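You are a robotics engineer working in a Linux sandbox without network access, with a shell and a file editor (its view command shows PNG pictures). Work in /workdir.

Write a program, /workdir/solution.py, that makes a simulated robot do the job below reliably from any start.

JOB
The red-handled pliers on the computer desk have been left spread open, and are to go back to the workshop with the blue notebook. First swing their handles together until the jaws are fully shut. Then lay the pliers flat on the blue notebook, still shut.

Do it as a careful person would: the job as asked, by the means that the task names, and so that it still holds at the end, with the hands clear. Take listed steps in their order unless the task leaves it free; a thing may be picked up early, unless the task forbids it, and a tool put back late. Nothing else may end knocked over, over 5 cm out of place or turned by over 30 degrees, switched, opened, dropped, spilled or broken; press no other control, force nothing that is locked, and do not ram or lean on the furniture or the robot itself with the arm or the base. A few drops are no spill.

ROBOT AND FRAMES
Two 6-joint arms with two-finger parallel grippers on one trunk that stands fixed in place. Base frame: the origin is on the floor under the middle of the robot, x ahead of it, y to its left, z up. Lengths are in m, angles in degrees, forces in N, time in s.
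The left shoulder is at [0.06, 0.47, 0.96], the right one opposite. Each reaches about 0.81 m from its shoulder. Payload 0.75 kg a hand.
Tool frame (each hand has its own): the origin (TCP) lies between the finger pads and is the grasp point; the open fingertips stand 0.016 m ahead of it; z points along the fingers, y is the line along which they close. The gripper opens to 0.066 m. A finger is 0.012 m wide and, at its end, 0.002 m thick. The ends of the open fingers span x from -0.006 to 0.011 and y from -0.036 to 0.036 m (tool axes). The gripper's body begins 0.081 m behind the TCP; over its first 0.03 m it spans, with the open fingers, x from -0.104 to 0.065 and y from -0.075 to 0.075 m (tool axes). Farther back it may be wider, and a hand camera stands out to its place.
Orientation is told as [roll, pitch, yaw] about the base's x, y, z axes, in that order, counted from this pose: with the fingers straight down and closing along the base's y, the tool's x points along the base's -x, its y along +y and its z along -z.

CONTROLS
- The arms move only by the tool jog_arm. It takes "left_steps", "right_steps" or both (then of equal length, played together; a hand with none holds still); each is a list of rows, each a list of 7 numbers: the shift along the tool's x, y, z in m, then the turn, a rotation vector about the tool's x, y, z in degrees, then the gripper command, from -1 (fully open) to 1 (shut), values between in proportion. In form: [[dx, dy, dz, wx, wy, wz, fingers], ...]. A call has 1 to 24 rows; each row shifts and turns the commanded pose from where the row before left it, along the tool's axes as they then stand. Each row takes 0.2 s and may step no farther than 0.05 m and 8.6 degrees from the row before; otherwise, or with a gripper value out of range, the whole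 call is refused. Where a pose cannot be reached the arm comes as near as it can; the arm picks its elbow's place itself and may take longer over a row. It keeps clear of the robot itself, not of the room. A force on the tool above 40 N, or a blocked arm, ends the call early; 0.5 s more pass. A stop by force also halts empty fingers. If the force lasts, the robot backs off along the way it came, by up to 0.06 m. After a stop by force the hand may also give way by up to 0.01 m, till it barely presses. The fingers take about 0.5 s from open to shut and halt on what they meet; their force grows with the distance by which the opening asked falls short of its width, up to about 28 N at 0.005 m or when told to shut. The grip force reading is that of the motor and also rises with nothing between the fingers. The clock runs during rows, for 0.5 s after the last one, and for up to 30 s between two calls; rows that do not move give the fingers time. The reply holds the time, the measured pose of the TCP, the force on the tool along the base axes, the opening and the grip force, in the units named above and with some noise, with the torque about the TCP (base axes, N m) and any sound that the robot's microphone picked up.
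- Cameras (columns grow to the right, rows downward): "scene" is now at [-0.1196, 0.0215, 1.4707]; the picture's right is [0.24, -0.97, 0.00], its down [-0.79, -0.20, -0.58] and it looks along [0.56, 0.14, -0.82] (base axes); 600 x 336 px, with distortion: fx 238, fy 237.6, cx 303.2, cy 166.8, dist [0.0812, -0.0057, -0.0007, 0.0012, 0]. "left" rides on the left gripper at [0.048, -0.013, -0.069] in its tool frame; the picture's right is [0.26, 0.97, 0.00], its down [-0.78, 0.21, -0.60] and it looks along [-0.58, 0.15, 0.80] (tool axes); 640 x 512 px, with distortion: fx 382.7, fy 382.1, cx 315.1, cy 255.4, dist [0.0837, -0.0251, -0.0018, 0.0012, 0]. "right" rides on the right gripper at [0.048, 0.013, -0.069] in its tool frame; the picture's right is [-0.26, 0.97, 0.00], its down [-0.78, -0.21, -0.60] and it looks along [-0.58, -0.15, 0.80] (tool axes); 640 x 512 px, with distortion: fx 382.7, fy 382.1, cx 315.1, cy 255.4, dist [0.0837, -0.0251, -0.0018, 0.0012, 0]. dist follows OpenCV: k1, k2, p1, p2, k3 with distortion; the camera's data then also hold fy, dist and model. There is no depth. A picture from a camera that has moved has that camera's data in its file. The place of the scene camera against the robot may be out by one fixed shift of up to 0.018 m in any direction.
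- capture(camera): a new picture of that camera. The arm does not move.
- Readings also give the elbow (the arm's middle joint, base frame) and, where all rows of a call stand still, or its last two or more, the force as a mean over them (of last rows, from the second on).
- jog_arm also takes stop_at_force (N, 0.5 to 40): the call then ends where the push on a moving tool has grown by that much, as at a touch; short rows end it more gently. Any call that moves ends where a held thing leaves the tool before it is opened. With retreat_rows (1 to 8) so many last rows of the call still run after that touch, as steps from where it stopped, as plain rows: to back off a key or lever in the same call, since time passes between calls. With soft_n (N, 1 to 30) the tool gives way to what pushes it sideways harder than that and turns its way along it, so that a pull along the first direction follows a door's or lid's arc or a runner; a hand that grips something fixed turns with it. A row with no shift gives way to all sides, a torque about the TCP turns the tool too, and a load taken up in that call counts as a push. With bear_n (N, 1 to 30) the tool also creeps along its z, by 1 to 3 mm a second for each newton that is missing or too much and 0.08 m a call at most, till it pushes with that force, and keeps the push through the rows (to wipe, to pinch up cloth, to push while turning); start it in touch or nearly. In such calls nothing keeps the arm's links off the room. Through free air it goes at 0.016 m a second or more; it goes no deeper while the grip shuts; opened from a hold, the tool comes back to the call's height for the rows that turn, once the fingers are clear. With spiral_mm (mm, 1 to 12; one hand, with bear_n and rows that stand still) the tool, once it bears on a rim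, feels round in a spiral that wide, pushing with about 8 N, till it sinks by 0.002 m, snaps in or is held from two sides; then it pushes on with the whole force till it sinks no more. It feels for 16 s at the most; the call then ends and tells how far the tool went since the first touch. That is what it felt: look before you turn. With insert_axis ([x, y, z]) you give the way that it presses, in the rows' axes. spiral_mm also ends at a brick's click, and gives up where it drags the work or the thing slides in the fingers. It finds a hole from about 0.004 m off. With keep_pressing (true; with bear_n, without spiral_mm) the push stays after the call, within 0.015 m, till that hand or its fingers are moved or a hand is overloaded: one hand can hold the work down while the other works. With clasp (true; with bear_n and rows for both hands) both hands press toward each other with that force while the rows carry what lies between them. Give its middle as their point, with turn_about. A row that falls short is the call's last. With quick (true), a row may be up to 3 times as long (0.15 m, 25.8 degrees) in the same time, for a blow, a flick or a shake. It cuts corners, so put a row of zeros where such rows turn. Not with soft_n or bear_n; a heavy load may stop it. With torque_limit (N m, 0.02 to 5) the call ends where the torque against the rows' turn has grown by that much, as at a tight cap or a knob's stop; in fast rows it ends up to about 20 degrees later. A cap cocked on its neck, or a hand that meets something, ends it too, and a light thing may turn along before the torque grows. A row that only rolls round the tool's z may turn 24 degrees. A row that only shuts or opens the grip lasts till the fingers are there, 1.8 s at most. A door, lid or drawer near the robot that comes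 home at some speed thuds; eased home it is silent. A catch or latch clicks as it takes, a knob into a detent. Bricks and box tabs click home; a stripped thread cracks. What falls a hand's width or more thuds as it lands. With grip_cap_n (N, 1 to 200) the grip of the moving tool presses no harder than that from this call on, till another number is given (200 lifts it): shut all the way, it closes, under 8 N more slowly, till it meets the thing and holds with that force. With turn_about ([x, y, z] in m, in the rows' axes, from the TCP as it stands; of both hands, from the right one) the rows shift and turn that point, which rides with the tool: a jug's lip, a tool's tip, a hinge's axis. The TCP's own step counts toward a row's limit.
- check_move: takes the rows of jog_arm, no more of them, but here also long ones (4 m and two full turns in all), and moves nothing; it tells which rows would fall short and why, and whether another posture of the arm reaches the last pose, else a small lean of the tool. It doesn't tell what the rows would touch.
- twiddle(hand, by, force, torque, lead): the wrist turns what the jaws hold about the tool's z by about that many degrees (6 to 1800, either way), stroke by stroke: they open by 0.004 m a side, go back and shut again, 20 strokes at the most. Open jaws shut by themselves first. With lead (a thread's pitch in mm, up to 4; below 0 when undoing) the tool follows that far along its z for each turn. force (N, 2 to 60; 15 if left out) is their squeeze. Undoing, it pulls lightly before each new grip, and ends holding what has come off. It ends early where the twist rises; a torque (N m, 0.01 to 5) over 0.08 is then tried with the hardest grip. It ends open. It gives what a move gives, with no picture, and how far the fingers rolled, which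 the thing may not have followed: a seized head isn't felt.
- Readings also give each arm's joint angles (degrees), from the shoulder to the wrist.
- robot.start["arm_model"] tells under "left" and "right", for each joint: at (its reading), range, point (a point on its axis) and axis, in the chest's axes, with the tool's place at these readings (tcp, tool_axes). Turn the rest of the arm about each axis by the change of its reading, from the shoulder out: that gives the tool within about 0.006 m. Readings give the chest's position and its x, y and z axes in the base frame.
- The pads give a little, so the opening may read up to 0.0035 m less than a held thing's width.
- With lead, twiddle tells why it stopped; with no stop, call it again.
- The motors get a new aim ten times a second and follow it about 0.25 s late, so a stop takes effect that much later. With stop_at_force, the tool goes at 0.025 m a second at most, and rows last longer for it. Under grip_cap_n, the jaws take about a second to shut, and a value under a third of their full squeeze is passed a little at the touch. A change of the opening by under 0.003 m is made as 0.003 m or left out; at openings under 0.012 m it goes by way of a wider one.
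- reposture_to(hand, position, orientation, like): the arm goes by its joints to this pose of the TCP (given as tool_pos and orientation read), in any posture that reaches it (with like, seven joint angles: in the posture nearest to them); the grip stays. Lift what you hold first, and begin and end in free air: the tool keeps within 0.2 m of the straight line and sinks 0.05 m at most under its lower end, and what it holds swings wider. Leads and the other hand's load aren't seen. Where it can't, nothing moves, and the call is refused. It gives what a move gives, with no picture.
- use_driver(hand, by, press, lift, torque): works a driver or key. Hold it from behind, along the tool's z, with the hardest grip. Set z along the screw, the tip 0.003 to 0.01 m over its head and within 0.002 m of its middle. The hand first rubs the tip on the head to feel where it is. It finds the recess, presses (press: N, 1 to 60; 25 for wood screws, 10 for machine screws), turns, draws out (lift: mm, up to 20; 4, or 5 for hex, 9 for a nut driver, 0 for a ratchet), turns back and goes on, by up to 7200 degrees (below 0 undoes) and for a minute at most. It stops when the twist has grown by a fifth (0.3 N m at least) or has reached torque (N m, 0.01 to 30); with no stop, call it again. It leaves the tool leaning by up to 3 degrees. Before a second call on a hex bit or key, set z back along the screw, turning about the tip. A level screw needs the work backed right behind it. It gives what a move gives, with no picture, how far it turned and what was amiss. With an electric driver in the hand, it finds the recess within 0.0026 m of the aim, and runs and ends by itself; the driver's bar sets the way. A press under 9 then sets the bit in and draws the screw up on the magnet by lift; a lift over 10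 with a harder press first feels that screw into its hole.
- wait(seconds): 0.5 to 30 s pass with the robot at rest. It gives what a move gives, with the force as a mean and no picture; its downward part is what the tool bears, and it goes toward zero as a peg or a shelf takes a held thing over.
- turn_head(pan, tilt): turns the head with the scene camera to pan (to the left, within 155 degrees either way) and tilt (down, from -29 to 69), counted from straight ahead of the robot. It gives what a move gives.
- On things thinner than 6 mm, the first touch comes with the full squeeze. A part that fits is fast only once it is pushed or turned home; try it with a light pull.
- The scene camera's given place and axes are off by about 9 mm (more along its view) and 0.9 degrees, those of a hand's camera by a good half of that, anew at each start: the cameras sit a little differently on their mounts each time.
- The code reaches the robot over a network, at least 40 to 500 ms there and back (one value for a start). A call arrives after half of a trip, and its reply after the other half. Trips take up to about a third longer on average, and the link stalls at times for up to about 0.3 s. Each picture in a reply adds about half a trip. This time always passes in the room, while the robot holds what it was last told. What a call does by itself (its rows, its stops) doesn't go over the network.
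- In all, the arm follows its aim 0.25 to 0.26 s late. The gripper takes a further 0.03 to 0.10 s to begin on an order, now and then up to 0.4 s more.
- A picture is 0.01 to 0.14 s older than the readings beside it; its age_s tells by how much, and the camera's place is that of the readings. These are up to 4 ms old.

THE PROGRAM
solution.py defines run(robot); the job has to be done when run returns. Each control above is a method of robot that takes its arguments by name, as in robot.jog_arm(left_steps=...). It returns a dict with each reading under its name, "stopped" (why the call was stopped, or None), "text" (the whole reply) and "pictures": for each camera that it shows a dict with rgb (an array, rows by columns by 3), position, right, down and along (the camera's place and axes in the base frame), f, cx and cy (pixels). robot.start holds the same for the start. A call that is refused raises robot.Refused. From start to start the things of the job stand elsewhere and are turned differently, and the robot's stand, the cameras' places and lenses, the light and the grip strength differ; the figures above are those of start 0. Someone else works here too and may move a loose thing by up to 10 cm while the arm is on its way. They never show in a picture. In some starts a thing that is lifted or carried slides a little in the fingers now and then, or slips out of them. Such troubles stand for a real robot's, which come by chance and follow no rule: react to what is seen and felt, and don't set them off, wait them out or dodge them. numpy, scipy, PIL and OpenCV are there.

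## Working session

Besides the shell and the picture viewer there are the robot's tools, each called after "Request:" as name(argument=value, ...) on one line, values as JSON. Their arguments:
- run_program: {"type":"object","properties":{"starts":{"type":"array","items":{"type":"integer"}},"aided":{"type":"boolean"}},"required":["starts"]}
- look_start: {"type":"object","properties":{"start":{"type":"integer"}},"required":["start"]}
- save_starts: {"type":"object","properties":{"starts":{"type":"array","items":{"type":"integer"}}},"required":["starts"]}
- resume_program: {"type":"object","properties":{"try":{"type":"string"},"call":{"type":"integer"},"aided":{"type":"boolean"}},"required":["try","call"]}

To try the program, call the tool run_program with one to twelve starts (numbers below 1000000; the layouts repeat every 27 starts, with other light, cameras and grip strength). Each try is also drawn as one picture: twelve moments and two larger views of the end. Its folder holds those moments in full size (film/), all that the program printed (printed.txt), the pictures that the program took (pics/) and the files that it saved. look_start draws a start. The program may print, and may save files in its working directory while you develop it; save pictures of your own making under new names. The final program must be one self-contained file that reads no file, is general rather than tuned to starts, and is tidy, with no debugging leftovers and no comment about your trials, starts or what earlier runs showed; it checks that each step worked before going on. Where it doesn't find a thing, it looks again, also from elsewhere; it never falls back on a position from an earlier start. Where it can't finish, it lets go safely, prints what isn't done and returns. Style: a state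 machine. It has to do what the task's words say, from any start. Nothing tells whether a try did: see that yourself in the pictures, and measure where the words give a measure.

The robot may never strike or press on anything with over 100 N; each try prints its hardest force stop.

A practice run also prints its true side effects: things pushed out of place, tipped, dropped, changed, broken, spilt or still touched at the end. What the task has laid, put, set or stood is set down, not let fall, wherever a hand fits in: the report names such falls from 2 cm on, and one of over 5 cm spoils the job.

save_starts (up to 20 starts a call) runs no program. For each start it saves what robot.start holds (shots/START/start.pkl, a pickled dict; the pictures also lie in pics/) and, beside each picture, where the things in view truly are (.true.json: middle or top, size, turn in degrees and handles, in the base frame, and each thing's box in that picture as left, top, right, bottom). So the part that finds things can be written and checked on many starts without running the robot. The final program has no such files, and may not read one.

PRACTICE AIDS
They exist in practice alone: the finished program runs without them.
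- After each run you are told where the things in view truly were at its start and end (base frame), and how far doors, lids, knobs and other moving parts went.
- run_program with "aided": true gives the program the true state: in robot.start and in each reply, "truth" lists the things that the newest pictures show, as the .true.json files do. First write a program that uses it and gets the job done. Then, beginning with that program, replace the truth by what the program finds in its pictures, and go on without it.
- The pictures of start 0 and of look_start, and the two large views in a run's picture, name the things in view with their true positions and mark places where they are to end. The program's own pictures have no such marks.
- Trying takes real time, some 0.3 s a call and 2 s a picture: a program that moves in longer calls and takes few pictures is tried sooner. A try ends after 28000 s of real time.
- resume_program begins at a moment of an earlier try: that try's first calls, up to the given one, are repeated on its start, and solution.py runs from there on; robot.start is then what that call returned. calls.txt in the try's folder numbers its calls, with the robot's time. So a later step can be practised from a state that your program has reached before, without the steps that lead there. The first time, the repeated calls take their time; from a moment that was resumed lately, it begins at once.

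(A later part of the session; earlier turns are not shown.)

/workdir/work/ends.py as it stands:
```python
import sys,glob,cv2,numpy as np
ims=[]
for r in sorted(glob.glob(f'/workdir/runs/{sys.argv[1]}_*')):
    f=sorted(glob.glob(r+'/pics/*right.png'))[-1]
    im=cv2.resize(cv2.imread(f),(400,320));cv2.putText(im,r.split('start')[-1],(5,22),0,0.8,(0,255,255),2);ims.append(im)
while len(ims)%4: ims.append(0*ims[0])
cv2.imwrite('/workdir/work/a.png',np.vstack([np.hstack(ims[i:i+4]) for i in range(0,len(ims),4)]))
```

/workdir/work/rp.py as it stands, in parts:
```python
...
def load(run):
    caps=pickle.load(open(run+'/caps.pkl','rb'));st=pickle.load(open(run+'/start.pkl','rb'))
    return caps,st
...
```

View /workdir/work/ends020.png

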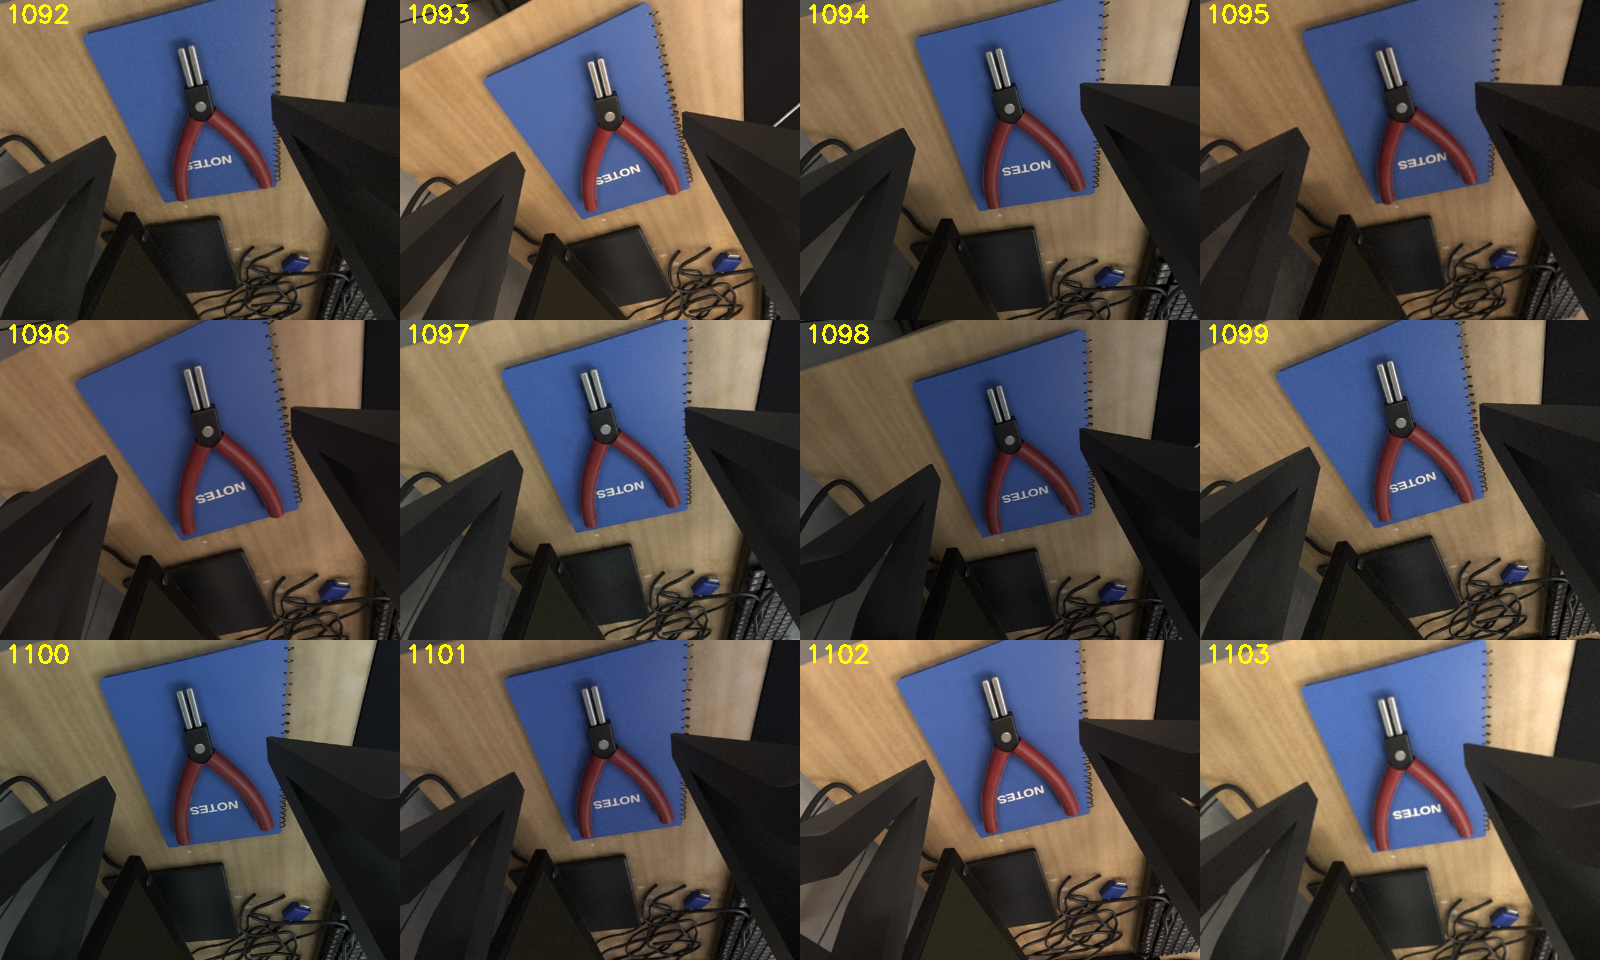

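View /workdir/work/b.png

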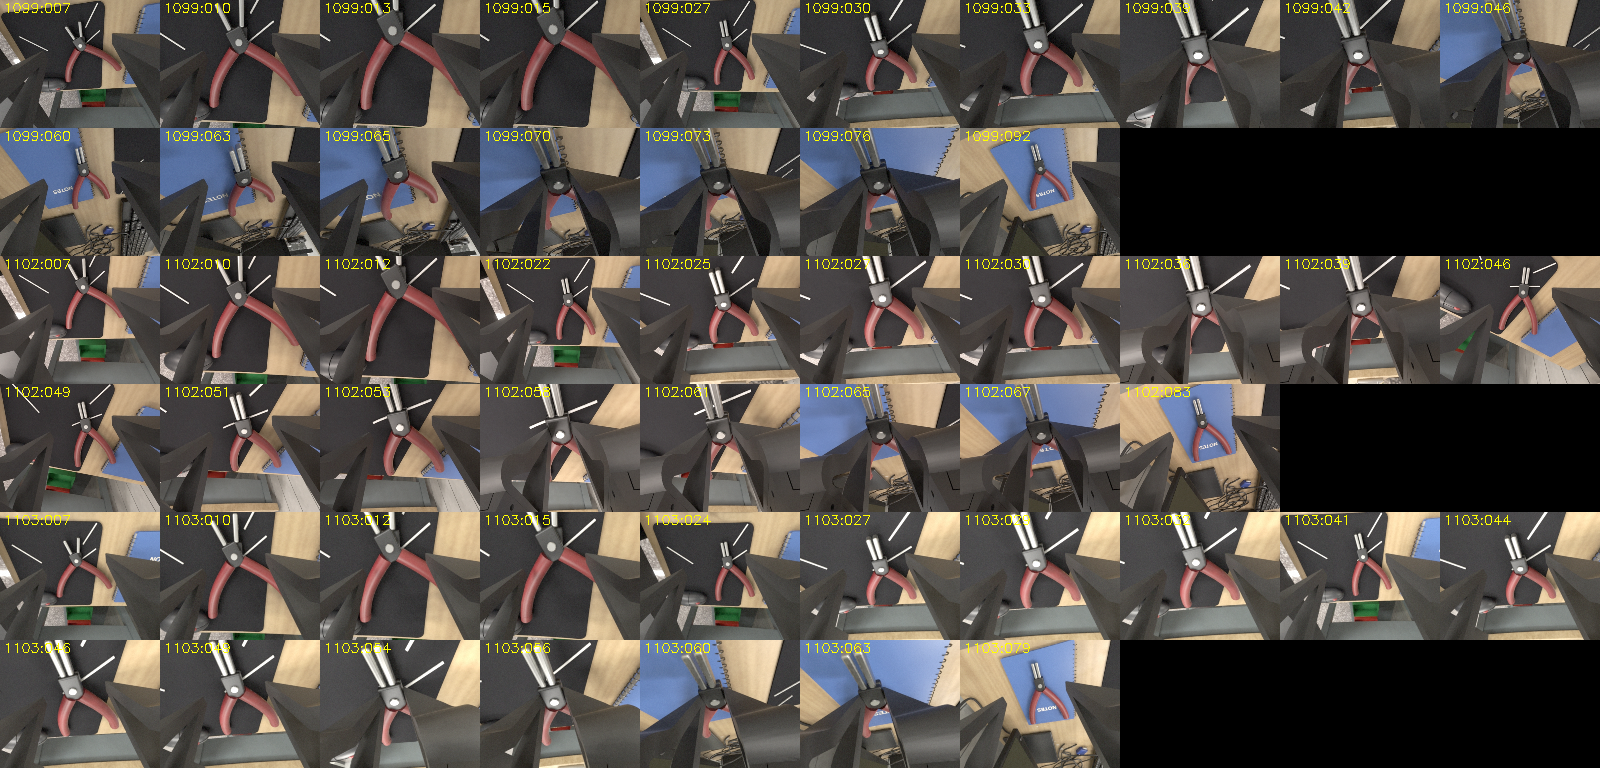

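```bash
cd /workdir && python3 - <<'E'
import cv2,numpy as np,glob,json
ims=[]
for s,n in ((1099,'042'),(1099,'046'),(1103,'032'),(1103,'049')):
    f=f'runs/020_start{s}/pics/{n}_right.png'
    im=cv2.resize(cv2.imread(f),(400,320));im=(255*(im/255.)**0.6).astype(np.uint8);cv2.putText(im,f'{s}:'+n,(3,18),0,0.6,(0,255,255),1);ims.append(im)
    print(s,n,json.load(open(f[:-3]+'json'))['position'])
cv2.imwrite('work/b.png',np.hstack(ims))
E
sed -n 22,45p runs/020_start1103/calls.txt | tr '\n' ';'; cmp solution.py runs/020_start1103/solution.py && echo same
```

```text
1099 042 [0.3531, -0.0087, 0.8586]
1099 046 [0.481, -0.1999, 0.8543]
1103 032 [0.3687, -0.0222, 0.8465]
1103 049 [0.3705, -0.0211, 0.8485]
22 42.1 s jog_arm;23 42.2 s capture;24 44.3 s jog_arm;25 44.4 s capture;26 46.2 s jog_arm;27 46.3 s capture;28 48.0 s jog_arm;29 50.0 s jog_arm;30 52.6 s jog_arm;31 55.0 s jog_arm;32 57.2 s jog_arm;33 59.4 s jog_arm;34 59.4 s capture;35 60.0 s capture;36 62.5 s jog_arm;37 62.6 s capture;38 64.6 s jog_arm;39 64.7 s capture;40 66.6 s jog_arm;41 66.6 s capture;42 68.3 s jog_arm;43 70.3 s jog_arm;44 72.9 s jog_arm;45 73.0 s capture;same
```

View /workdir/work/b.png

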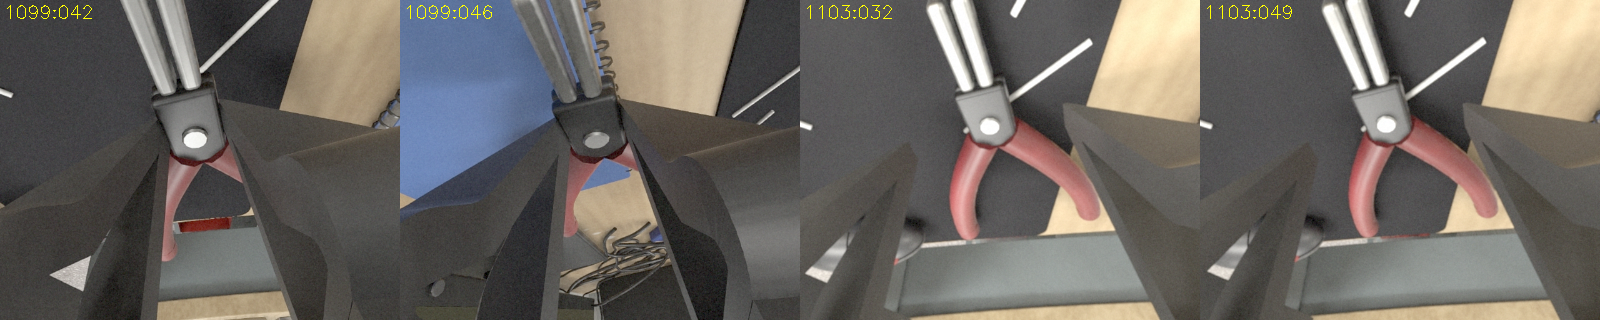

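Request:
run_program(starts=[1104,1105,1106,48213,170459,333337,512004,640981,777123,905566])

```text
start 1104: the program ran to its end; ended at 78 s after 48 calls; force stops 0; side effects: none; picture: runs/021_start1104/film.png
truly, at the start (base frame, m): pliers' moving handle middle [0.41, -0.116, 0.762], turned to 24.9 degrees (shut 0.0, open 25.0); pliers middle [0.335, -0.114, 0.764], turned 90.0 degrees; notebook middle [0.553, -0.125, 0.756], turned 0.0 degrees; loose data lead middle [0.408, 0.184, 0.778]; keyboard enter key middle [0.324, 0.211, 0.774], slid to -0.0 (shut 0.0, open 0.003); loose cable tie middle [0.388, -0.025, 0.754]; video plug middle [0.453, 0.187, 0.758], turned -30.0 degrees; loose cable tie middle [0.378, -0.078, 0.754]; computer keyboard middle [0.313, 0.263, 0.765], turned -92.0 degrees; computer mouse middle [0.25, -0.21, 0.77], turned 0.0 degrees; mouse mat middle [0.309, -0.13, 0.751], turned 0.0 degrees; monitor power button middle [0.651, -0.02, 0.809], slid to -0.0 (shut 0.0, open 0.003); computer monitor middle [0.659, 0.215, 0.932], turned -90.0 degrees; keyboard F3 key middle [0.395, 0.402, 0.777], slid to -0.0 (shut 0.0, open 0.003); keyboard F2 key middle [0.395, 0.422, 0.777], slid to -0.0 (shut 0.0, open 0.003); keyboard F1 key middle [0.396, 0.443, 0.777], slid to -0.0 (shut 0.0, open 0.003)
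truly, at the end (base frame, m): pliers' moving handle middle [0.516, -0.107, 0.772], turned to -0.0 degrees (shut 0.0, open 25.0); pliers middle [0.569, -0.13, 0.772], turned -93.0 degrees; notebook middle [0.553, -0.125, 0.756], turned 0.0 degrees; monitor power button middle [0.651, -0.02, 0.809], slid to -0.0 (shut 0.0, open 0.003); loose cable tie middle [0.378, -0.078, 0.754]; loose cable tie middle [0.388, -0.025, 0.754]; mouse mat middle [0.309, -0.13, 0.751], turned 0.0 degrees; computer monitor cord middle [0.732, -0.053, 0.778]; keyboard enter key middle [0.324, 0.211, 0.774], slid to -0.0 (shut 0.0, open 0.003); computer mouse middle [0.25, -0.21, 0.77], turned 0.0 degrees; computer keyboard middle [0.313, 0.263, 0.765], turned -92.0 degrees; loose data lead middle [0.408, 0.184, 0.778]; keyboard F3 key middle [0.395, 0.402, 0.777], slid to -0.0 (shut 0.0, open 0.003); keyboard F2 key middle [0.395, 0.422, 0.777], slid to -0.0 (shut 0.0, open 0.003); video plug middle [0.453, 0.187, 0.758], turned -30.0 degrees; keyboard F1 key middle [0.396, 0.443, 0.777], slid to -0.0 (shut 0.0, open 0.003)
truly, parts that move: pliers' moving handle turns from 0 (shut) to 25 (open) degrees: 24.9 at the start, 0 to 24.9 on the way, -0 at the end; keyboard enter key slides from 0 (shut) to 3 (open) mm: -0 at the start, -0 to -0 on the way, -0 at the end; monitor power button slides from 0 (shut) to 3 (open) mm: -0 at the start, -0 to -0 on the way, -0 at the end; keyboard F3 key slides from 0 (shut) to 3 (open) mm: -0 at the start, -0 to -0 on the way, -0 at the end; keyboard F2 key slides from 0 (shut) to 3 (open) mm: -0 at the start, -0 to -0 on the way, -0 at the end; keyboard F1 key slides from 0 (shut) to 3 (open) mm: -0 at the start, -0 to -0 on the way, -0 at the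 end; keyboard escape key slides from 0 (shut) to 3 (open) mm: -0 at the start, -0 to -0 on the way, -0 at the end

start 1105: the program ran to its end; ended at 86 s after 47 calls; force stops 0; side effects: none; picture: runs/021_start1105/film.png
truly, at the start (base frame, m): pliers' moving handle middle [0.41, -0.116, 0.762], turned to 24.9 degrees (shut 0.0, open 25.0); pliers middle [0.335, -0.114, 0.764], turned 90.0 degrees; notebook middle [0.553, -0.125, 0.756], turned 0.0 degrees; loose cable tie middle [0.388, -0.025, 0.754]; loose cable tie middle [0.378, -0.078, 0.754]; computer mouse middle [0.25, -0.21, 0.77], turned 0.0 degrees; mouse mat middle [0.309, -0.13, 0.751], turned 0.0 degrees; keyboard enter key middle [0.324, 0.211, 0.774], slid to -0.0 (shut 0.0, open 0.003); loose data lead middle [0.408, 0.184, 0.778]; computer keyboard middle [0.313, 0.263, 0.765], turned -92.0 degrees; video plug middle [0.453, 0.187, 0.758], turned -30.0 degrees; monitor power button middle [0.651, -0.02, 0.809], slid to -0.0 (shut 0.0, open 0.003)
truly, at the end (base frame, m): pliers' moving handle middle [0.529, -0.11, 0.772], turned to -0.0 degrees (shut 0.0, open 25.0); pliers middle [0.584, -0.127, 0.772], turned -87.0 degrees; notebook middle [0.553, -0.125, 0.756], turned 0.0 degrees; computer monitor plug middle [0.775, -0.15, 0.87], turned -90.0 degrees; monitor power button middle [0.651, -0.02, 0.809], slid to -0.0 (shut 0.0, open 0.003); computer monitor cord middle [0.732, -0.053, 0.778]; loose cable tie middle [0.378, -0.078, 0.754]; loose cable tie middle [0.388, -0.025, 0.754]; computer power button middle [0.354, 0.547, 1.085], slid to -0.0 (shut 0.0, open 0.003); keyboard enter key middle [0.324, 0.211, 0.774], slid to -0.0 (shut 0.0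, open 0.003); mouse mat middle [0.309, -0.13, 0.751], turned 0.0 degrees; computer keyboard middle [0.313, 0.263, 0.765], turned -92.0 degrees; loose data lead middle [0.408, 0.184, 0.778]; computer mouse middle [0.25, -0.21, 0.77], turned 0.0 degrees; keyboard F3 key middle [0.395, 0.402, 0.777], slid to -0.0 (shut 0.0, open 0.003); keyboard F2 key middle [0.395, 0.422, 0.777], slid to -0.0 (shut 0.0, open 0.003)
truly, parts that move: pliers' moving handle turns from 0 (shut) to 25 (open) degrees: 24.9 at the start, 0 to 24.9 on the way, -0 at the end; keyboard enter key slides from 0 (shut) to 3 (open) mm: -0 at the start, -0 to -0 on the way, -0 at the end; monitor power button slides from 0 (shut) to 3 (open) mm: -0 at the start, -0 to -0 on the way, -0 at the end; computer power button slides from 0 (shut) to 3 (open) mm: -0 at the start, -0 to -0 on the way, -0 at the end; keyboard F3 key slides from 0 (shut) to 3 (open) mm: -0 at the start, -0 to -0 on the way, -0 at the end; keyboard F2 key slides from 0 (shut) to 3 (open) mm: -0 at the start, -0 to -0 on the way, -0 at the end; keyboard F1 key slides from 0 (shut) to 3 (open) mm: -0 at the start, -0 to -0 on the way, -0 at the end; keyboard escape key slides from 0 (shut) to 3 (open) mm: -0 at the start, -0 to -0 on the way, -0 at the end

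start 1106: the program ran to its end; ended at 85 s after 49 calls; force stops 0; side effects: none; picture: runs/021_start1106/film.png
truly, at the start (base frame, m): pliers' moving handle middle [0.41, -0.116, 0.762], turned to 24.9 degrees (shut 0.0, open 25.0); pliers middle [0.335, -0.114, 0.764], turned 90.0 degrees; notebook middle [0.553, -0.125, 0.756], turned 0.0 degrees; loose cable tie middle [0.388, -0.025, 0.754]; loose data lead middle [0.408, 0.184, 0.778]; computer mouse middle [0.25, -0.21, 0.77], turned 0.0 degrees; keyboard enter key middle [0.324, 0.211, 0.774], slid to -0.0 (shut 0.0, open 0.003); loose cable tie middle [0.378, -0.078, 0.754]; mouse mat middle [0.309, -0.13, 0.751], turned 0.0 degrees; video plug middle [0.453, 0.187, 0.758], turned -30.0 degrees; computer keyboard middle [0.313, 0.263, 0.765], turned -92.0 degrees; monitor power button middle [0.651, -0.02, 0.809], slid to -0.0 (shut 0.0, open 0.003); computer monitor middle [0.659, 0.215, 0.932], turned -90.0 degrees; keyboard F3 key middle [0.395, 0.402, 0.777], slid to -0.0 (shut 0.0, open 0.003)
truly, at the end (base frame, m): pliers' moving handle middle [0.539, -0.11, 0.772], turned to 0.0 degrees (shut 0.0, open 25.0); pliers middle [0.594, -0.127, 0.772], turned -87.0 degrees; notebook middle [0.553, -0.125, 0.756], turned 0.0 degrees; computer monitor plug middle [0.775, -0.15, 0.87], turned -90.0 degrees; monitor power button middle [0.651, -0.02, 0.809], slid to -0.0 (shut 0.0, open 0.003); computer monitor cord middle [0.732, -0.053, 0.778]; loose cable tie middle [0.377, -0.077, 0.754]; keyboard enter key middle [0.324, 0.211, 0.774], slid to -0.0 (shut 0.0, open 0.003); computer keyboard middle [0.313, 0.263, 0.765], turned -92.0 degrees; loose cable tie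 middle [0.388, -0.025, 0.754]; loose data lead middle [0.408, 0.184, 0.778]; mouse mat middle [0.309, -0.13, 0.751], turned 0.0 degrees; keyboard F3 key middle [0.395, 0.402, 0.777], slid to -0.0 (shut 0.0, open 0.003); keyboard F2 key middle [0.395, 0.422, 0.777], slid to -0.0 (shut 0.0, open 0.003); video plug middle [0.453, 0.187, 0.758], turned -30.0 degrees; computer mouse middle [0.25, -0.21, 0.77], turned 0.0 degrees
truly, parts that move: pliers' moving handle turns from 0 (shut) to 25 (open) degrees: 24.9 at the start, -0 to 24.9 on the way, 0 at the end; keyboard enter key slides from 0 (shut) to 3 (open) mm: -0 at the start, -0 to -0 on the way, -0 at the end; monitor power button slides from 0 (shut) to 3 (open) mm: -0 at the start, -0 to -0 on the way, -0 at the end; keyboard F3 key slides from 0 (shut) to 3 (open) mm: -0 at the start, -0 to -0 on the way, -0 at the end; keyboard F2 key slides from 0 (shut) to 3 (open) mm: -0 at the start, -0 to -0 on the way, -0 at the end; keyboard F1 key slides from 0 (shut) to 3 (open) mm: -0 at the start, -0 to -0 on the way, -0 at the end; keyboard escape key slides from 0 (shut) to 3 (open) mm: -0 at the start, -0 to -0 on the way, -0 at the end

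start 48213: the program ran to its end; ended at 92 s after 48 calls; force stops 0; side effects: none; picture: runs/021_start48213/film.png
truly, at the start (base frame, m): pliers' moving handle middle [0.41, -0.116, 0.762], turned to 24.9 degrees (shut 0.0, open 25.0); pliers middle [0.335, -0.114, 0.764], turned 90.0 degrees; notebook middle [0.553, -0.125, 0.756], turned 0.0 degrees; loose cable tie middle [0.388, -0.025, 0.754]; loose cable tie middle [0.378, -0.078, 0.754]; loose data lead middle [0.408, 0.184, 0.778]; loose cable tie middle [0.248, -0.071, 0.754]; keyboard enter key middle [0.324, 0.211, 0.774], slid to -0.0 (shut 0.0, open 0.003); mouse mat middle [0.309, -0.13, 0.751], turned 0.0 degrees; video plug middle [0.453, 0.187, 0.758], turned -30.0 degrees; computer keyboard middle [0.313, 0.263, 0.765], turned -92.0 degrees; computer mouse middle [0.25, -0.21, 0.77], turned 0.0 degrees; monitor power button middle [0.651, -0.02, 0.809], slid to -0.0 (shut 0.0, open 0.003); computer monitor middle [0.659, 0.215, 0.932], turned -90.0 degrees; computer monitor plug middle [0.775, -0.15, 0.87], turned -90.0 degrees; keyboard F3 key middle [0.395, 0.402, 0.777], slid to -0.0 (shut 0.0, open 0.003)
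truly, at the end (base frame, m): pliers' moving handle middle [0.534, -0.109, 0.772], turned to 0.0 degrees (shut 0.0, open 25.0); pliers middle [0.589, -0.126, 0.772], turned -88.0 degrees; notebook middle [0.553, -0.125, 0.756], turned 0.0 degrees; computer monitor plug middle [0.775, -0.15, 0.87], turned -90.0 degrees; monitor power button middle [0.651, -0.02, 0.809], slid to -0.0 (shut 0.0, open 0.003); computer monitor cord middle [0.732, -0.053, 0.778]; loose cable tie middle [0.378, -0.078, 0.754]; loose cable tie middle [0.388, -0.025, 0.754]; keyboard enter key middle [0.324, 0.211, 0.774], slid to -0.0 (shut 0.0, open 0.003); computer keyboard middle [0.313, 0.263, 0.765], turned -92.0 degrees; mouse mat middle [0.309, -0.13, 0.751], turned 0.0 degrees; loose data lead middle [0.408, 0.184, 0.778]; keyboard F3 key middle [0.395, 0.402, 0.777], slid to -0.0 (shut 0.0, open 0.003); computer mouse middle [0.25, -0.21, 0.77], turned 0.0 degrees; keyboard F2 key middle [0.395, 0.422, 0.777], slid to -0.0 (shut 0.0, open 0.003); video plug middle [0.453, 0.187, 0.758], turned -30.0 degrees
truly, parts that move: pliers' moving handle turns from 0 (shut) to 25 (open) degrees: 24.9 at the start, -0 to 24.9 on the way, 0 at the end; keyboard enter key slides from 0 (shut) to 3 (open) mm: -0 at the start, -0 to -0 on the way, -0 at the end; monitor power button slides from 0 (shut) to 3 (open) mm: -0 at the start, -0 to -0 on the way, -0 at the end; keyboard F3 key slides from 0 (shut) to 3 (open) mm: -0 at the start, -0 to -0 on the way, -0 at the end; keyboard F2 key slides from 0 (shut) to 3 (open) mm: -0 at the start, -0 to -0 on the way, -0 at the end; keyboard F1 key slides from 0 (shut) to 3 (open) mm: -0 at the start, -0 to -0 on the way, -0 at the end; keyboard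 escape key slides from 0 (shut) to 3 (open) mm: -0 at the start, -0 to -0 on the way, -0 at the end
SHUT: stopped in row 16 (right hand): the held thing left the tool; the commanded pose is now the measured one

start 170459: the program ran to its end; ended at 86 s after 50 calls; force stops 0; side effects: none; picture: runs/021_start170459/film.png
truly, at the start (base frame, m): pliers' moving handle middle [0.46, -0.116, 0.762], turned to 24.9 degrees (shut 0.0, open 25.0); pliers middle [0.385, -0.114, 0.764], turned 90.0 degrees; notebook middle [0.603, -0.125, 0.756], turned 0.0 degrees; computer mouse middle [0.3, -0.21, 0.77], turned 0.0 degrees; loose cable tie middle [0.438, -0.025, 0.754]; keyboard enter key middle [0.374, 0.211, 0.774], slid to -0.0 (shut 0.0, open 0.003); loose data lead middle [0.458, 0.184, 0.778]; loose cable tie middle [0.428, -0.078, 0.754]; mouse mat middle [0.359, -0.13, 0.751], turned 0.0 degrees; computer keyboard middle [0.363, 0.263, 0.765], turned -92.0 degrees; video plug middle [0.503, 0.187, 0.758], turned -30.0 degrees; monitor power button middle [0.701, -0.02, 0.809], slid to -0.0 (shut 0.0, open 0.003); keyboard F3 key middle [0.445, 0.402, 0.777], slid to -0.0 (shut 0.0, open 0.003); computer monitor middle [0.709, 0.215, 0.932], turned -90.0 degrees; keyboard F2 key middle [0.445, 0.422, 0.777], slid to -0.0 (shut 0.0, open 0.003)
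truly, at the end (base frame, m): pliers' moving handle middle [0.568, -0.109, 0.772], turned to 0.0 degrees (shut 0.0, open 25.0); pliers middle [0.62, -0.134, 0.772], turned -95.0 degrees; notebook middle [0.603, -0.125, 0.756], turned 0.0 degrees; computer monitor plug middle [0.825, -0.15, 0.87], turned -90.0 degrees; monitor power button middle [0.701, -0.02, 0.809], slid to -0.0 (shut 0.0, open 0.003); loose cable tie middle [0.427, -0.078, 0.754]; mouse mat middle [0.359, -0.13, 0.751], turned 0.0 degrees; loose cable tie middle [0.438, -0.025, 0.754]; computer monitor cord middle [0.782, -0.053, 0.778]; keyboard enter key middle [0.374, 0.211, 0.774], slid to -0.0 (shut 0.0, open 0.003); computer mouse middle [0.3, -0.21, 0.77], turned 0.0 degrees; computer keyboard middle [0.363, 0.263, 0.765], turned -92.0 degrees; loose data lead middle [0.458, 0.184, 0.778]; keyboard F3 key middle [0.445, 0.402, 0.777], slid to -0.0 (shut 0.0, open 0.003); keyboard F2 key middle [0.445, 0.422, 0.777], slid to -0.0 (shut 0.0, open 0.003); keyboard F1 key middle [0.446, 0.443, 0.777], slid to -0.0 (shut 0.0, open 0.003)
truly, parts that move: pliers' moving handle turns from 0 (shut) to 25 (open) degrees: 24.9 at the start, -0 to 24.9 on the way, 0 at the end; keyboard enter key slides from 0 (shut) to 3 (open) mm: -0 at the start, -0 to -0 on the way, -0 at the end; monitor power button slides from 0 (shut) to 3 (open) mm: -0 at the start, -0 to -0 on the way, -0 at the end; keyboard F3 key slides from 0 (shut) to 3 (open) mm: -0 at the start, -0 to -0 on the way, -0 at the end; keyboard F2 key slides from 0 (shut) to 3 (open) mm: -0 at the start, -0 to -0 on the way, -0 at the end; keyboard F1 key slides from 0 (shut) to 3 (open) mm: -0 at the start, -0 to -0 on the way, -0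 at the end; keyboard escape key slides from 0 (shut) to 3 (open) mm: -0 at the start, -0 to -0 on the way, -0 at the end; desk upper drawer slides from 0 (shut) to 362 (open) mm: 0 at the start, 0 to 0 on the way, 0 at the end

start 333337: the program ran to its end; ended at 89 s after 51 calls; force stops 0; side effects: none; picture: runs/021_start333337/film.png
truly, at the start (base frame, m): pliers' moving handle middle [0.41, -0.116, 0.762], turned to 24.9 degrees (shut 0.0, open 25.0); pliers middle [0.335, -0.114, 0.764], turned 90.0 degrees; notebook middle [0.553, -0.125, 0.756], turned 0.0 degrees; loose cable tie middle [0.388, -0.025, 0.754]; loose cable tie middle [0.378, -0.078, 0.754]; computer mouse middle [0.25, -0.21, 0.77], turned 0.0 degrees; mouse mat middle [0.309, -0.13, 0.751], turned 0.0 degrees; keyboard enter key middle [0.324, 0.211, 0.774], slid to -0.0 (shut 0.0, open 0.003); loose data lead middle [0.408, 0.184, 0.778]; video plug middle [0.453, 0.187, 0.758], turned -30.0 degrees; computer keyboard middle [0.313, 0.263, 0.765], turned -92.0 degrees; monitor power button middle [0.651, -0.02, 0.809], slid to -0.0 (shut 0.0, open 0.003)
truly, at the end (base frame, m): pliers' moving handle middle [0.519, -0.106, 0.772], turned to 0.0 degrees (shut 0.0, open 25.0); pliers middle [0.573, -0.127, 0.772], turned -91.0 degrees; notebook middle [0.553, -0.125, 0.756], turned 0.0 degrees; computer monitor plug middle [0.775, -0.15, 0.87], turned -90.0 degrees; monitor power button middle [0.651, -0.02, 0.809], slid to -0.0 (shut 0.0, open 0.003); loose cable tie middle [0.377, -0.077, 0.754]; computer monitor cord middle [0.732, -0.053, 0.778]; loose cable tie middle [0.388, -0.025, 0.754]; mouse mat middle [0.309, -0.13, 0.751], turned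 0.0 degrees; keyboard enter key middle [0.324, 0.211, 0.774], slid to -0.0 (shut 0.0, open 0.003); computer keyboard middle [0.313, 0.263, 0.765], turned -92.0 degrees; computer mouse middle [0.25, -0.21, 0.77], turned 0.0 degrees; loose data lead middle [0.408, 0.184, 0.778]; keyboard F3 key middle [0.395, 0.402, 0.777], slid to -0.0 (shut 0.0, open 0.003); keyboard F2 key middle [0.395, 0.422, 0.777], slid to -0.0 (shut 0.0, open 0.003); video plug middle [0.453, 0.187, 0.758], turned -30.0 degrees
truly, parts that move: pliers' moving handle turns from 0 (shut) to 25 (open) degrees: 24.9 at the start, -0 to 24.9 on the way, 0 at the end; keyboard enter key slides from 0 (shut) to 3 (open) mm: -0 at the start, -0 to -0 on the way, -0 at the end; monitor power button slides from 0 (shut) to 3 (open) mm: -0 at the start, -0 to -0 on the way, -0 at the end; keyboard F3 key slides from 0 (shut) to 3 (open) mm: -0 at the start, -0 to -0 on the way, -0 at the end; keyboard F2 key slides from 0 (shut) to 3 (open) mm: -0 at the start, -0 to -0 on the way, -0 at the end
SHUT: stopped in row 16 (right hand): the held thing left the tool; the commanded pose is now the measured one

start 512004: the program ran to its end; ended at 81 s after 47 calls; force stops 0; side effects: none; picture: runs/021_start512004/film.png
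truly, at the start (base frame, m): pliers' moving handle middle [0.408, -0.117, 0.762], turned to 24.0 degrees (shut 0.0, open 25.0); pliers middle [0.334, -0.113, 0.764], turned 90.0 degrees; notebook middle [0.568, -0.168, 0.756], turned -84.0 degrees; loose cable tie middle [0.388, -0.025, 0.754]; loose cable tie middle [0.377, -0.077, 0.754]; mouse mat middle [0.309, -0.13, 0.751], turned 0.0 degrees; computer mouse middle [0.25, -0.21, 0.77], turned 0.0 degrees; keyboard enter key middle [0.324, 0.211, 0.774], slid to -0.0 (shut 0.0, open 0.003); loose data lead middle [0.408, 0.184, 0.778]; video plug middle [0.453, 0.187, 0.758], turned -30.0 degrees; steel coupon middle [0.421, -0.769, 0.805], turned -87.0 degrees; steel coupon middle [0.463, -0.769, 0.805], turned -85.0 degrees; steel coupon middle [0.377, -0.768, 0.805], turned -92.0 degrees; computer keyboard middle [0.313, 0.263, 0.765], turned -92.0 degrees; coupon tray middle [0.42, -0.81, 0.81], turned -90.0 degrees; monitor power button middle [0.651, -0.02, 0.809], slid to -0.0 (shut 0.0, open 0.003)
truly, at the end (base frame, m): pliers' moving handle middle [0.582, -0.134, 0.772], turned to -0.0 degrees (shut 0.0, open 25.0); pliers middle [0.572, -0.191, 0.772], turned -170.0 degrees; notebook middle [0.568, -0.168, 0.756], turned -84.0 degrees; loose cable tie middle [0.378, -0.078, 0.754]; loose cable tie middle [0.388, -0.025, 0.754]; mouse mat middle [0.309, -0.13, 0.751], turned 0.0 degrees; monitor power button middle [0.651, -0.02, 0.809], slid to -0.0 (shut 0.0, open 0.003); computer mouse middle [0.25, -0.21, 0.77], turned 0.0 degrees; computer monitor plug middle [0.775, -0.15, 0.87], turned -90.0 degrees; keyboard enter key middle [0.324, 0.211, 0.774], slid to -0.0 (shut 0.0, open 0.003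); computer monitor cord middle [0.732, -0.053, 0.778]; computer keyboard middle [0.313, 0.263, 0.765], turned -92.0 degrees; loose data lead middle [0.408, 0.184, 0.778]; keyboard F3 key middle [0.395, 0.402, 0.777], slid to -0.0 (shut 0.0, open 0.003); keyboard F2 key middle [0.395, 0.422, 0.777], slid to -0.0 (shut 0.0, open 0.003); video plug middle [0.453, 0.187, 0.758], turned -30.0 degrees
truly, parts that move: pliers' moving handle turns from 0 (shut) to 25 (open) degrees: 24 at the start, -0 to 24 on the way, -0 at the end; keyboard enter key slides from 0 (shut) to 3 (open) mm: -0 at the start, -0 to -0 on the way, -0 at the end; monitor power button slides from 0 (shut) to 3 (open) mm: -0 at the start, -0 to -0 on the way, -0 at the end; keyboard F3 key slides from 0 (shut) to 3 (open) mm: -0 at the start, -0 to -0 on the way, -0 at the end; keyboard F2 key slides from 0 (shut) to 3 (open) mm: -0 at the start, -0 to -0 on the way, -0 at the end; keyboard F1 key slides from 0 (shut) to 3 (open) mm: -0 at the start, -0 to -0 on the way, -0 at the end; keyboard escape key slides from 0 (shut) to 3 (open) mm: -0 at the start, -0 to -0 on the way, -0 at the end

start 640981: the program ran to its end; ended at 97 s after 50 calls; force stops 0; side effects: none; picture: runs/021_start640981/film.png
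truly, at the start (base frame, m): pliers' moving handle middle [0.408, -0.116, 0.762], turned to 23.9 degrees (shut 0.0, open 25.0); pliers middle [0.334, -0.113, 0.764], turned 90.0 degrees; notebook middle [0.568, -0.188, 0.756], turned 93.0 degrees; loose cable tie middle [0.388, -0.025, 0.754]; loose data lead middle [0.408, 0.184, 0.778]; video plug middle [0.453, 0.187, 0.758], turned -30.0 degrees; keyboard enter key middle [0.324, 0.211, 0.774], slid to -0.0 (shut 0.0, open 0.003); monitor power button middle [0.651, -0.02, 0.809], slid to -0.0 (shut 0.0, open 0.003); mouse mat middle [0.309, -0.13, 0.751], turned 0.0 degrees; computer keyboard middle [0.313, 0.263, 0.765], turned -92.0 degrees; computer monitor middle [0.659, 0.215, 0.932], turned -90.0 degrees; computer mouse middle [0.25, -0.21, 0.77], turned 0.0 degrees; computer monitor cord middle [0.732, -0.053, 0.778]; keyboard F3 key middle [0.395, 0.402, 0.777], slid to -0.0 (shut 0.0, open 0.003); computer monitor plug middle [0.775, -0.15, 0.87], turned -90.0 degrees; keyboard F2 key middle [0.395, 0.422, 0.777], slid to -0.0 (shut 0.0, open 0.003)
truly, at the end (base frame, m): pliers' moving handle middle [0.597, -0.161, 0.772], turned to 0.0 degrees (shut 0.0, open 25.0); pliers middle [0.576, -0.215, 0.772], turned 178.0 degrees; notebook middle [0.568, -0.188, 0.756], turned 93.0 degrees; loose cable tie middle [0.388, -0.025, 0.754]; monitor power button middle [0.651, -0.02, 0.809], slid to -0.0 (shut 0.0, open 0.003); mouse mat middle [0.309, -0.13, 0.751], turned 0.0 degrees; computer monitor plug middle [0.775, -0.15, 0.87], turned -90.0 degrees; computer mouse middle [0.25, -0.21, 0.77], turned 0.0 degrees; keyboard enter key middle [0.324, 0.211, 0.774], slid to -0.0 (shut 0.0, open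 0.003); computer monitor cord middle [0.732, -0.053, 0.778]; computer keyboard middle [0.313, 0.263, 0.765], turned -92.0 degrees; loose data lead middle [0.408, 0.184, 0.778]; keyboard F3 key middle [0.395, 0.402, 0.777], slid to -0.0 (shut 0.0, open 0.003); keyboard F2 key middle [0.395, 0.422, 0.777], slid to -0.0 (shut 0.0, open 0.003); video plug middle [0.453, 0.187, 0.758], turned -30.0 degrees; keyboard F1 key middle [0.396, 0.443, 0.777], slid to -0.0 (shut 0.0, open 0.003)
truly, parts that move: pliers' moving handle turns from 0 (shut) to 25 (open) degrees: 23.9 at the start, -0 to 23.9 on the way, 0 at the end; keyboard enter key slides from 0 (shut) to 3 (open) mm: -0 at the start, -0 to -0 on the way, -0 at the end; monitor power button slides from 0 (shut) to 3 (open) mm: -0 at the start, -0 to -0 on the way, -0 at the end; keyboard F3 key slides from 0 (shut) to 3 (open) mm: -0 at the start, -0 to -0 on the way, -0 at the end; keyboard F2 key slides from 0 (shut) to 3 (open) mm: -0 at the start, -0 to -0 on the way, -0 at the end; keyboard F1 key slides from 0 (shut) to 3 (open) mm: -0 at the start, -0 to -0 on the way, -0 at the end
SHUT: stopped in row 14 (right hand): the held thing left the tool; the commanded pose is now the measured one

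start 777123: the program ran to its end; ended at 88 s after 53 calls; force stops 0; side effects: none; picture: runs/021_start777123/film.png
truly, at the start (base frame, m): pliers' moving handle middle [0.41, -0.166, 0.762], turned to 24.9 degrees (shut 0.0, open 25.0); pliers middle [0.335, -0.164, 0.764], turned 90.0 degrees; notebook middle [0.553, -0.175, 0.756], turned 0.0 degrees; computer mouse middle [0.25, -0.26, 0.77], turned 0.0 degrees; mouse mat middle [0.309, -0.18, 0.751], turned 0.0 degrees; loose cable tie middle [0.378, -0.128, 0.754]; keyboard enter key middle [0.324, 0.161, 0.774], slid to -0.0 (shut 0.0, open 0.003); loose cable tie middle [0.388, -0.075, 0.754]; loose data lead middle [0.408, 0.134, 0.778]; computer keyboard middle [0.313, 0.213, 0.765], turned -92.0 degrees; video plug middle [0.453, 0.137, 0.758], turned -30.0 degrees; monitor power button middle [0.651, -0.07, 0.809], slid to -0.0 (shut 0.0, open 0.003); computer monitor middle [0.659, 0.165, 0.932], turned -90.0 degrees; keyboard F3 key middle [0.395, 0.352, 0.777], slid to -0.0 (shut 0.0, open 0.003); computer monitor plug middle [0.775, -0.2, 0.87], turned -90.0 degrees
truly, at the end (base frame, m): pliers' moving handle middle [0.529, -0.157, 0.772], turned to 0.0 degrees (shut 0.0, open 25.0); pliers middle [0.584, -0.174, 0.772], turned -88.0 degrees; notebook middle [0.553, -0.175, 0.756], turned 0.0 degrees; computer monitor plug middle [0.775, -0.2, 0.87], turned -90.0 degrees; monitor power button middle [0.651, -0.07, 0.809], slid to -0.0 (shut 0.0, open 0.003); computer power button middle [0.354, 0.497, 1.085], slid to -0.0 (shut 0.0, open 0.003); computer monitor cord middle [0.732, -0.103, 0.778]; loose cable tie middle [0.378, -0.128, 0.754]; loose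 cable tie middle [0.388, -0.075, 0.754]; mouse mat middle [0.309, -0.18, 0.751], turned 0.0 degrees; keyboard enter key middle [0.324, 0.161, 0.774], slid to -0.0 (shut 0.0, open 0.003); computer keyboard middle [0.313, 0.213, 0.765], turned -92.0 degrees; keyboard F3 key middle [0.395, 0.352, 0.777], slid to -0.0 (shut 0.0, open 0.003); keyboard F2 key middle [0.395, 0.372, 0.777], slid to -0.0 (shut 0.0, open 0.003); computer mouse middle [0.25, -0.26, 0.77], turned 0.0 degrees; loose data lead middle [0.408, 0.134, 0.778]
truly, parts that move: pliers' moving handle turns from 0 (shut) to 25 (open) degrees: 24.9 at the start, -0 to 24.9 on the way, 0 at the end; keyboard enter key slides from 0 (shut) to 3 (open) mm: -0 at the start, -0 to -0 on the way, -0 at the end; monitor power button slides from 0 (shut) to 3 (open) mm: -0 at the start, -0 to -0 on the way, -0 at the end; keyboard F3 key slides from 0 (shut) to 3 (open) mm: -0 at the start, -0 to -0 on the way, -0 at the end; computer power button slides from 0 (shut) to 3 (open) mm: -0 at the start, -0 to -0 on the way, -0 at the end; keyboard F2 key slides from 0 (shut) to 3 (open) mm: -0 at the start, -0 to -0 on the way, -0 at the end; keyboard F1 key slides from 0 (shut) to 3 (open) mm: -0 at the start, -0 to -0 on the way, -0 at the end; keyboard escape key slides from 0 (shut) to 3 (open) mm: -0 at the start, -0 to -0 on the way, -0 at the end

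start 905566: the program ran to its end; ended at 183 s after 106 calls; force stops 0; side effects: none; picture: runs/021_start905566/film.png
truly, at the start (base frame, m): pliers' moving handle middle [0.41, -0.116, 0.762], turned to 24.9 degrees (shut 0.0, open 25.0); pliers middle [0.335, -0.114, 0.764], turned 90.0 degrees; notebook middle [0.553, -0.125, 0.756], turned 0.0 degrees; loose cable tie middle [0.388, -0.025, 0.754]; loose data lead middle [0.408, 0.184, 0.778]; loose cable tie middle [0.378, -0.078, 0.754]; video plug middle [0.453, 0.187, 0.758], turned -30.0 degrees; keyboard enter key middle [0.324, 0.211, 0.774], slid to -0.0 (shut 0.0, open 0.003); mouse mat middle [0.309, -0.13, 0.751], turned 0.0 degrees; monitor power button middle [0.651, -0.02, 0.809], slid to -0.0 (shut 0.0, open 0.003); computer keyboard middle [0.313, 0.263, 0.765], turned -92.0 degrees; computer mouse middle [0.25, -0.21, 0.77], turned 0.0 degrees; computer monitor middle [0.659, 0.215, 0.932], turned -90.0 degrees; computer monitor cord middle [0.732, -0.053, 0.778]; keyboard F3 key middle [0.395, 0.402, 0.777], slid to -0.0 (shut 0.0, open 0.003); computer monitor plug middle [0.775, -0.15, 0.87], turned -90.0 degrees
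truly, at the end (base frame, m): pliers' moving handle middle [0.521, -0.105, 0.772], turned to 0.0 degrees (shut 0.0, open 25.0); pliers middle [0.573, -0.131, 0.772], turned -98.0 degrees; notebook middle [0.553, -0.125, 0.756], turned 0.0 degrees; computer monitor plug middle [0.775, -0.15, 0.87], turned -90.0 degrees; monitor power button middle [0.651, -0.02, 0.809], slid to -0.0 (shut 0.0, open 0.003); computer monitor cord middle [0.732, -0.053, 0.778]; loose cable tie middle [0.388, -0.025, 0.754]; mouse mat middle [0.309, -0.13, 0.751], turned 0.0 degrees; keyboard enter key middle [0.324, 0.211, 0.774], slid to -0.0 (shut 0.0, open 0.003); computer power button middle [0.354, 0.547, 1.085], slid to -0.0 (shut 0.0, open 0.003); computer keyboard middle [0.313, 0.263, 0.765], turned -92.0 degrees; computer mouse middle [0.25, -0.21, 0.77], turned 0.0 degrees; loose data lead middle [0.408, 0.184, 0.778]; keyboard F3 key middle [0.395, 0.402, 0.777], slid to -0.0 (shut 0.0, open 0.003); video plug middle [0.453, 0.187, 0.758], turned -30.0 degrees; keyboard F2 key middle [0.395, 0.422, 0.777], slid to -0.0 (shut 0.0, open 0.003)
truly, parts that move: pliers' moving handle turns from 0 (shut) to 25 (open) degrees: 24.9 at the start, -0 to 24.9 on the way, 0 at the end; keyboard enter key slides from 0 (shut) to 3 (open) mm: -0 at the start, -0 to -0 on the way, -0 at the end; monitor power button slides from 0 (shut) to 3 (open) mm: -0 at the start, -0 to -0 on the way, -0 at the end; keyboard F3 key slides from 0 (shut) to 3 (open) mm: -0 at the start, -0 to -0 on the way, -0 at the end; computer power button slides from 0 (shut) to 3 (open) mm: -0 at the start, -0 to -0 on the way, -0 at the end; keyboard F2 key slides from 0 (shut) to 3 (open) mm: -0 at the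 start, -0 to -0 on the way, -0 at the end; keyboard F1 key slides from 0 (shut) to 3 (open) mm: -0 at the start, -0 to -0 on the way, -0 at the end; keyboard escape key slides from 0 (shut) to 3 (open) mm: -0 at the start, -0 to -0 on the way, -0 at the end
CARRY: stopped in row 4 (right hand): the held thing left the tool; the commanded pose is now the measured one
```

```bash
cd /workdir && cmp solution.py work/final_v1.py && echo same && python3 work/ends.py 021 && ls runs | tail -12 && cat runs/021_start905566/printed.txt && ls runs/021_start905566/pics | head -80
```

```text
same
020_start1102
020_start1103
021_start1104
021_start1105
021_start1106
021_start170459
021_start333337
021_start48213
021_start512004
021_start640981
021_start777123
021_start905566
CARRY: stopped in row 4 (right hand): the held thing left the tool; the commanded pose is now the measured one
000_left.json
000_left.png
000_right.json
000_right.png
000_scene.json
000_scene.png
004_right.json
004_right.png
005_scene.json
005_scene.png
007_right.json
007_right.png
008_scene.json
008_scene.png
010_right.json
010_right.png
012_right.json
012_right.png
023_right.json
023_right.png
024_scene.json
024_scene.png
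026_right.json
026_right.png
028_right.json
028_right.png
031_right.json
031_right.png
036_right.json
036_right.png
039_right.json
039_right.png
043_right.json
043_right.png
057_right.json
057_right.png
060_right.json
060_right.png
062_right.json
062_right.png
064_right.json
064_right.png
069_right.json
069_right.png
072_right.json
072_right.png
080_right.json
080_right.png
082_right.json
082_right.png
085_right.json
085_right.png
087_right.json
087_right.png
098_right.json
098_right.png
101_right.json
101_right.png
103_right.json
103_right.png
108_right.json
108_right.png
110_right.json
110_right.png
113_right.json
113_right.png
114_scene.json
114_scene.png
129_right.json
129_right.png
```

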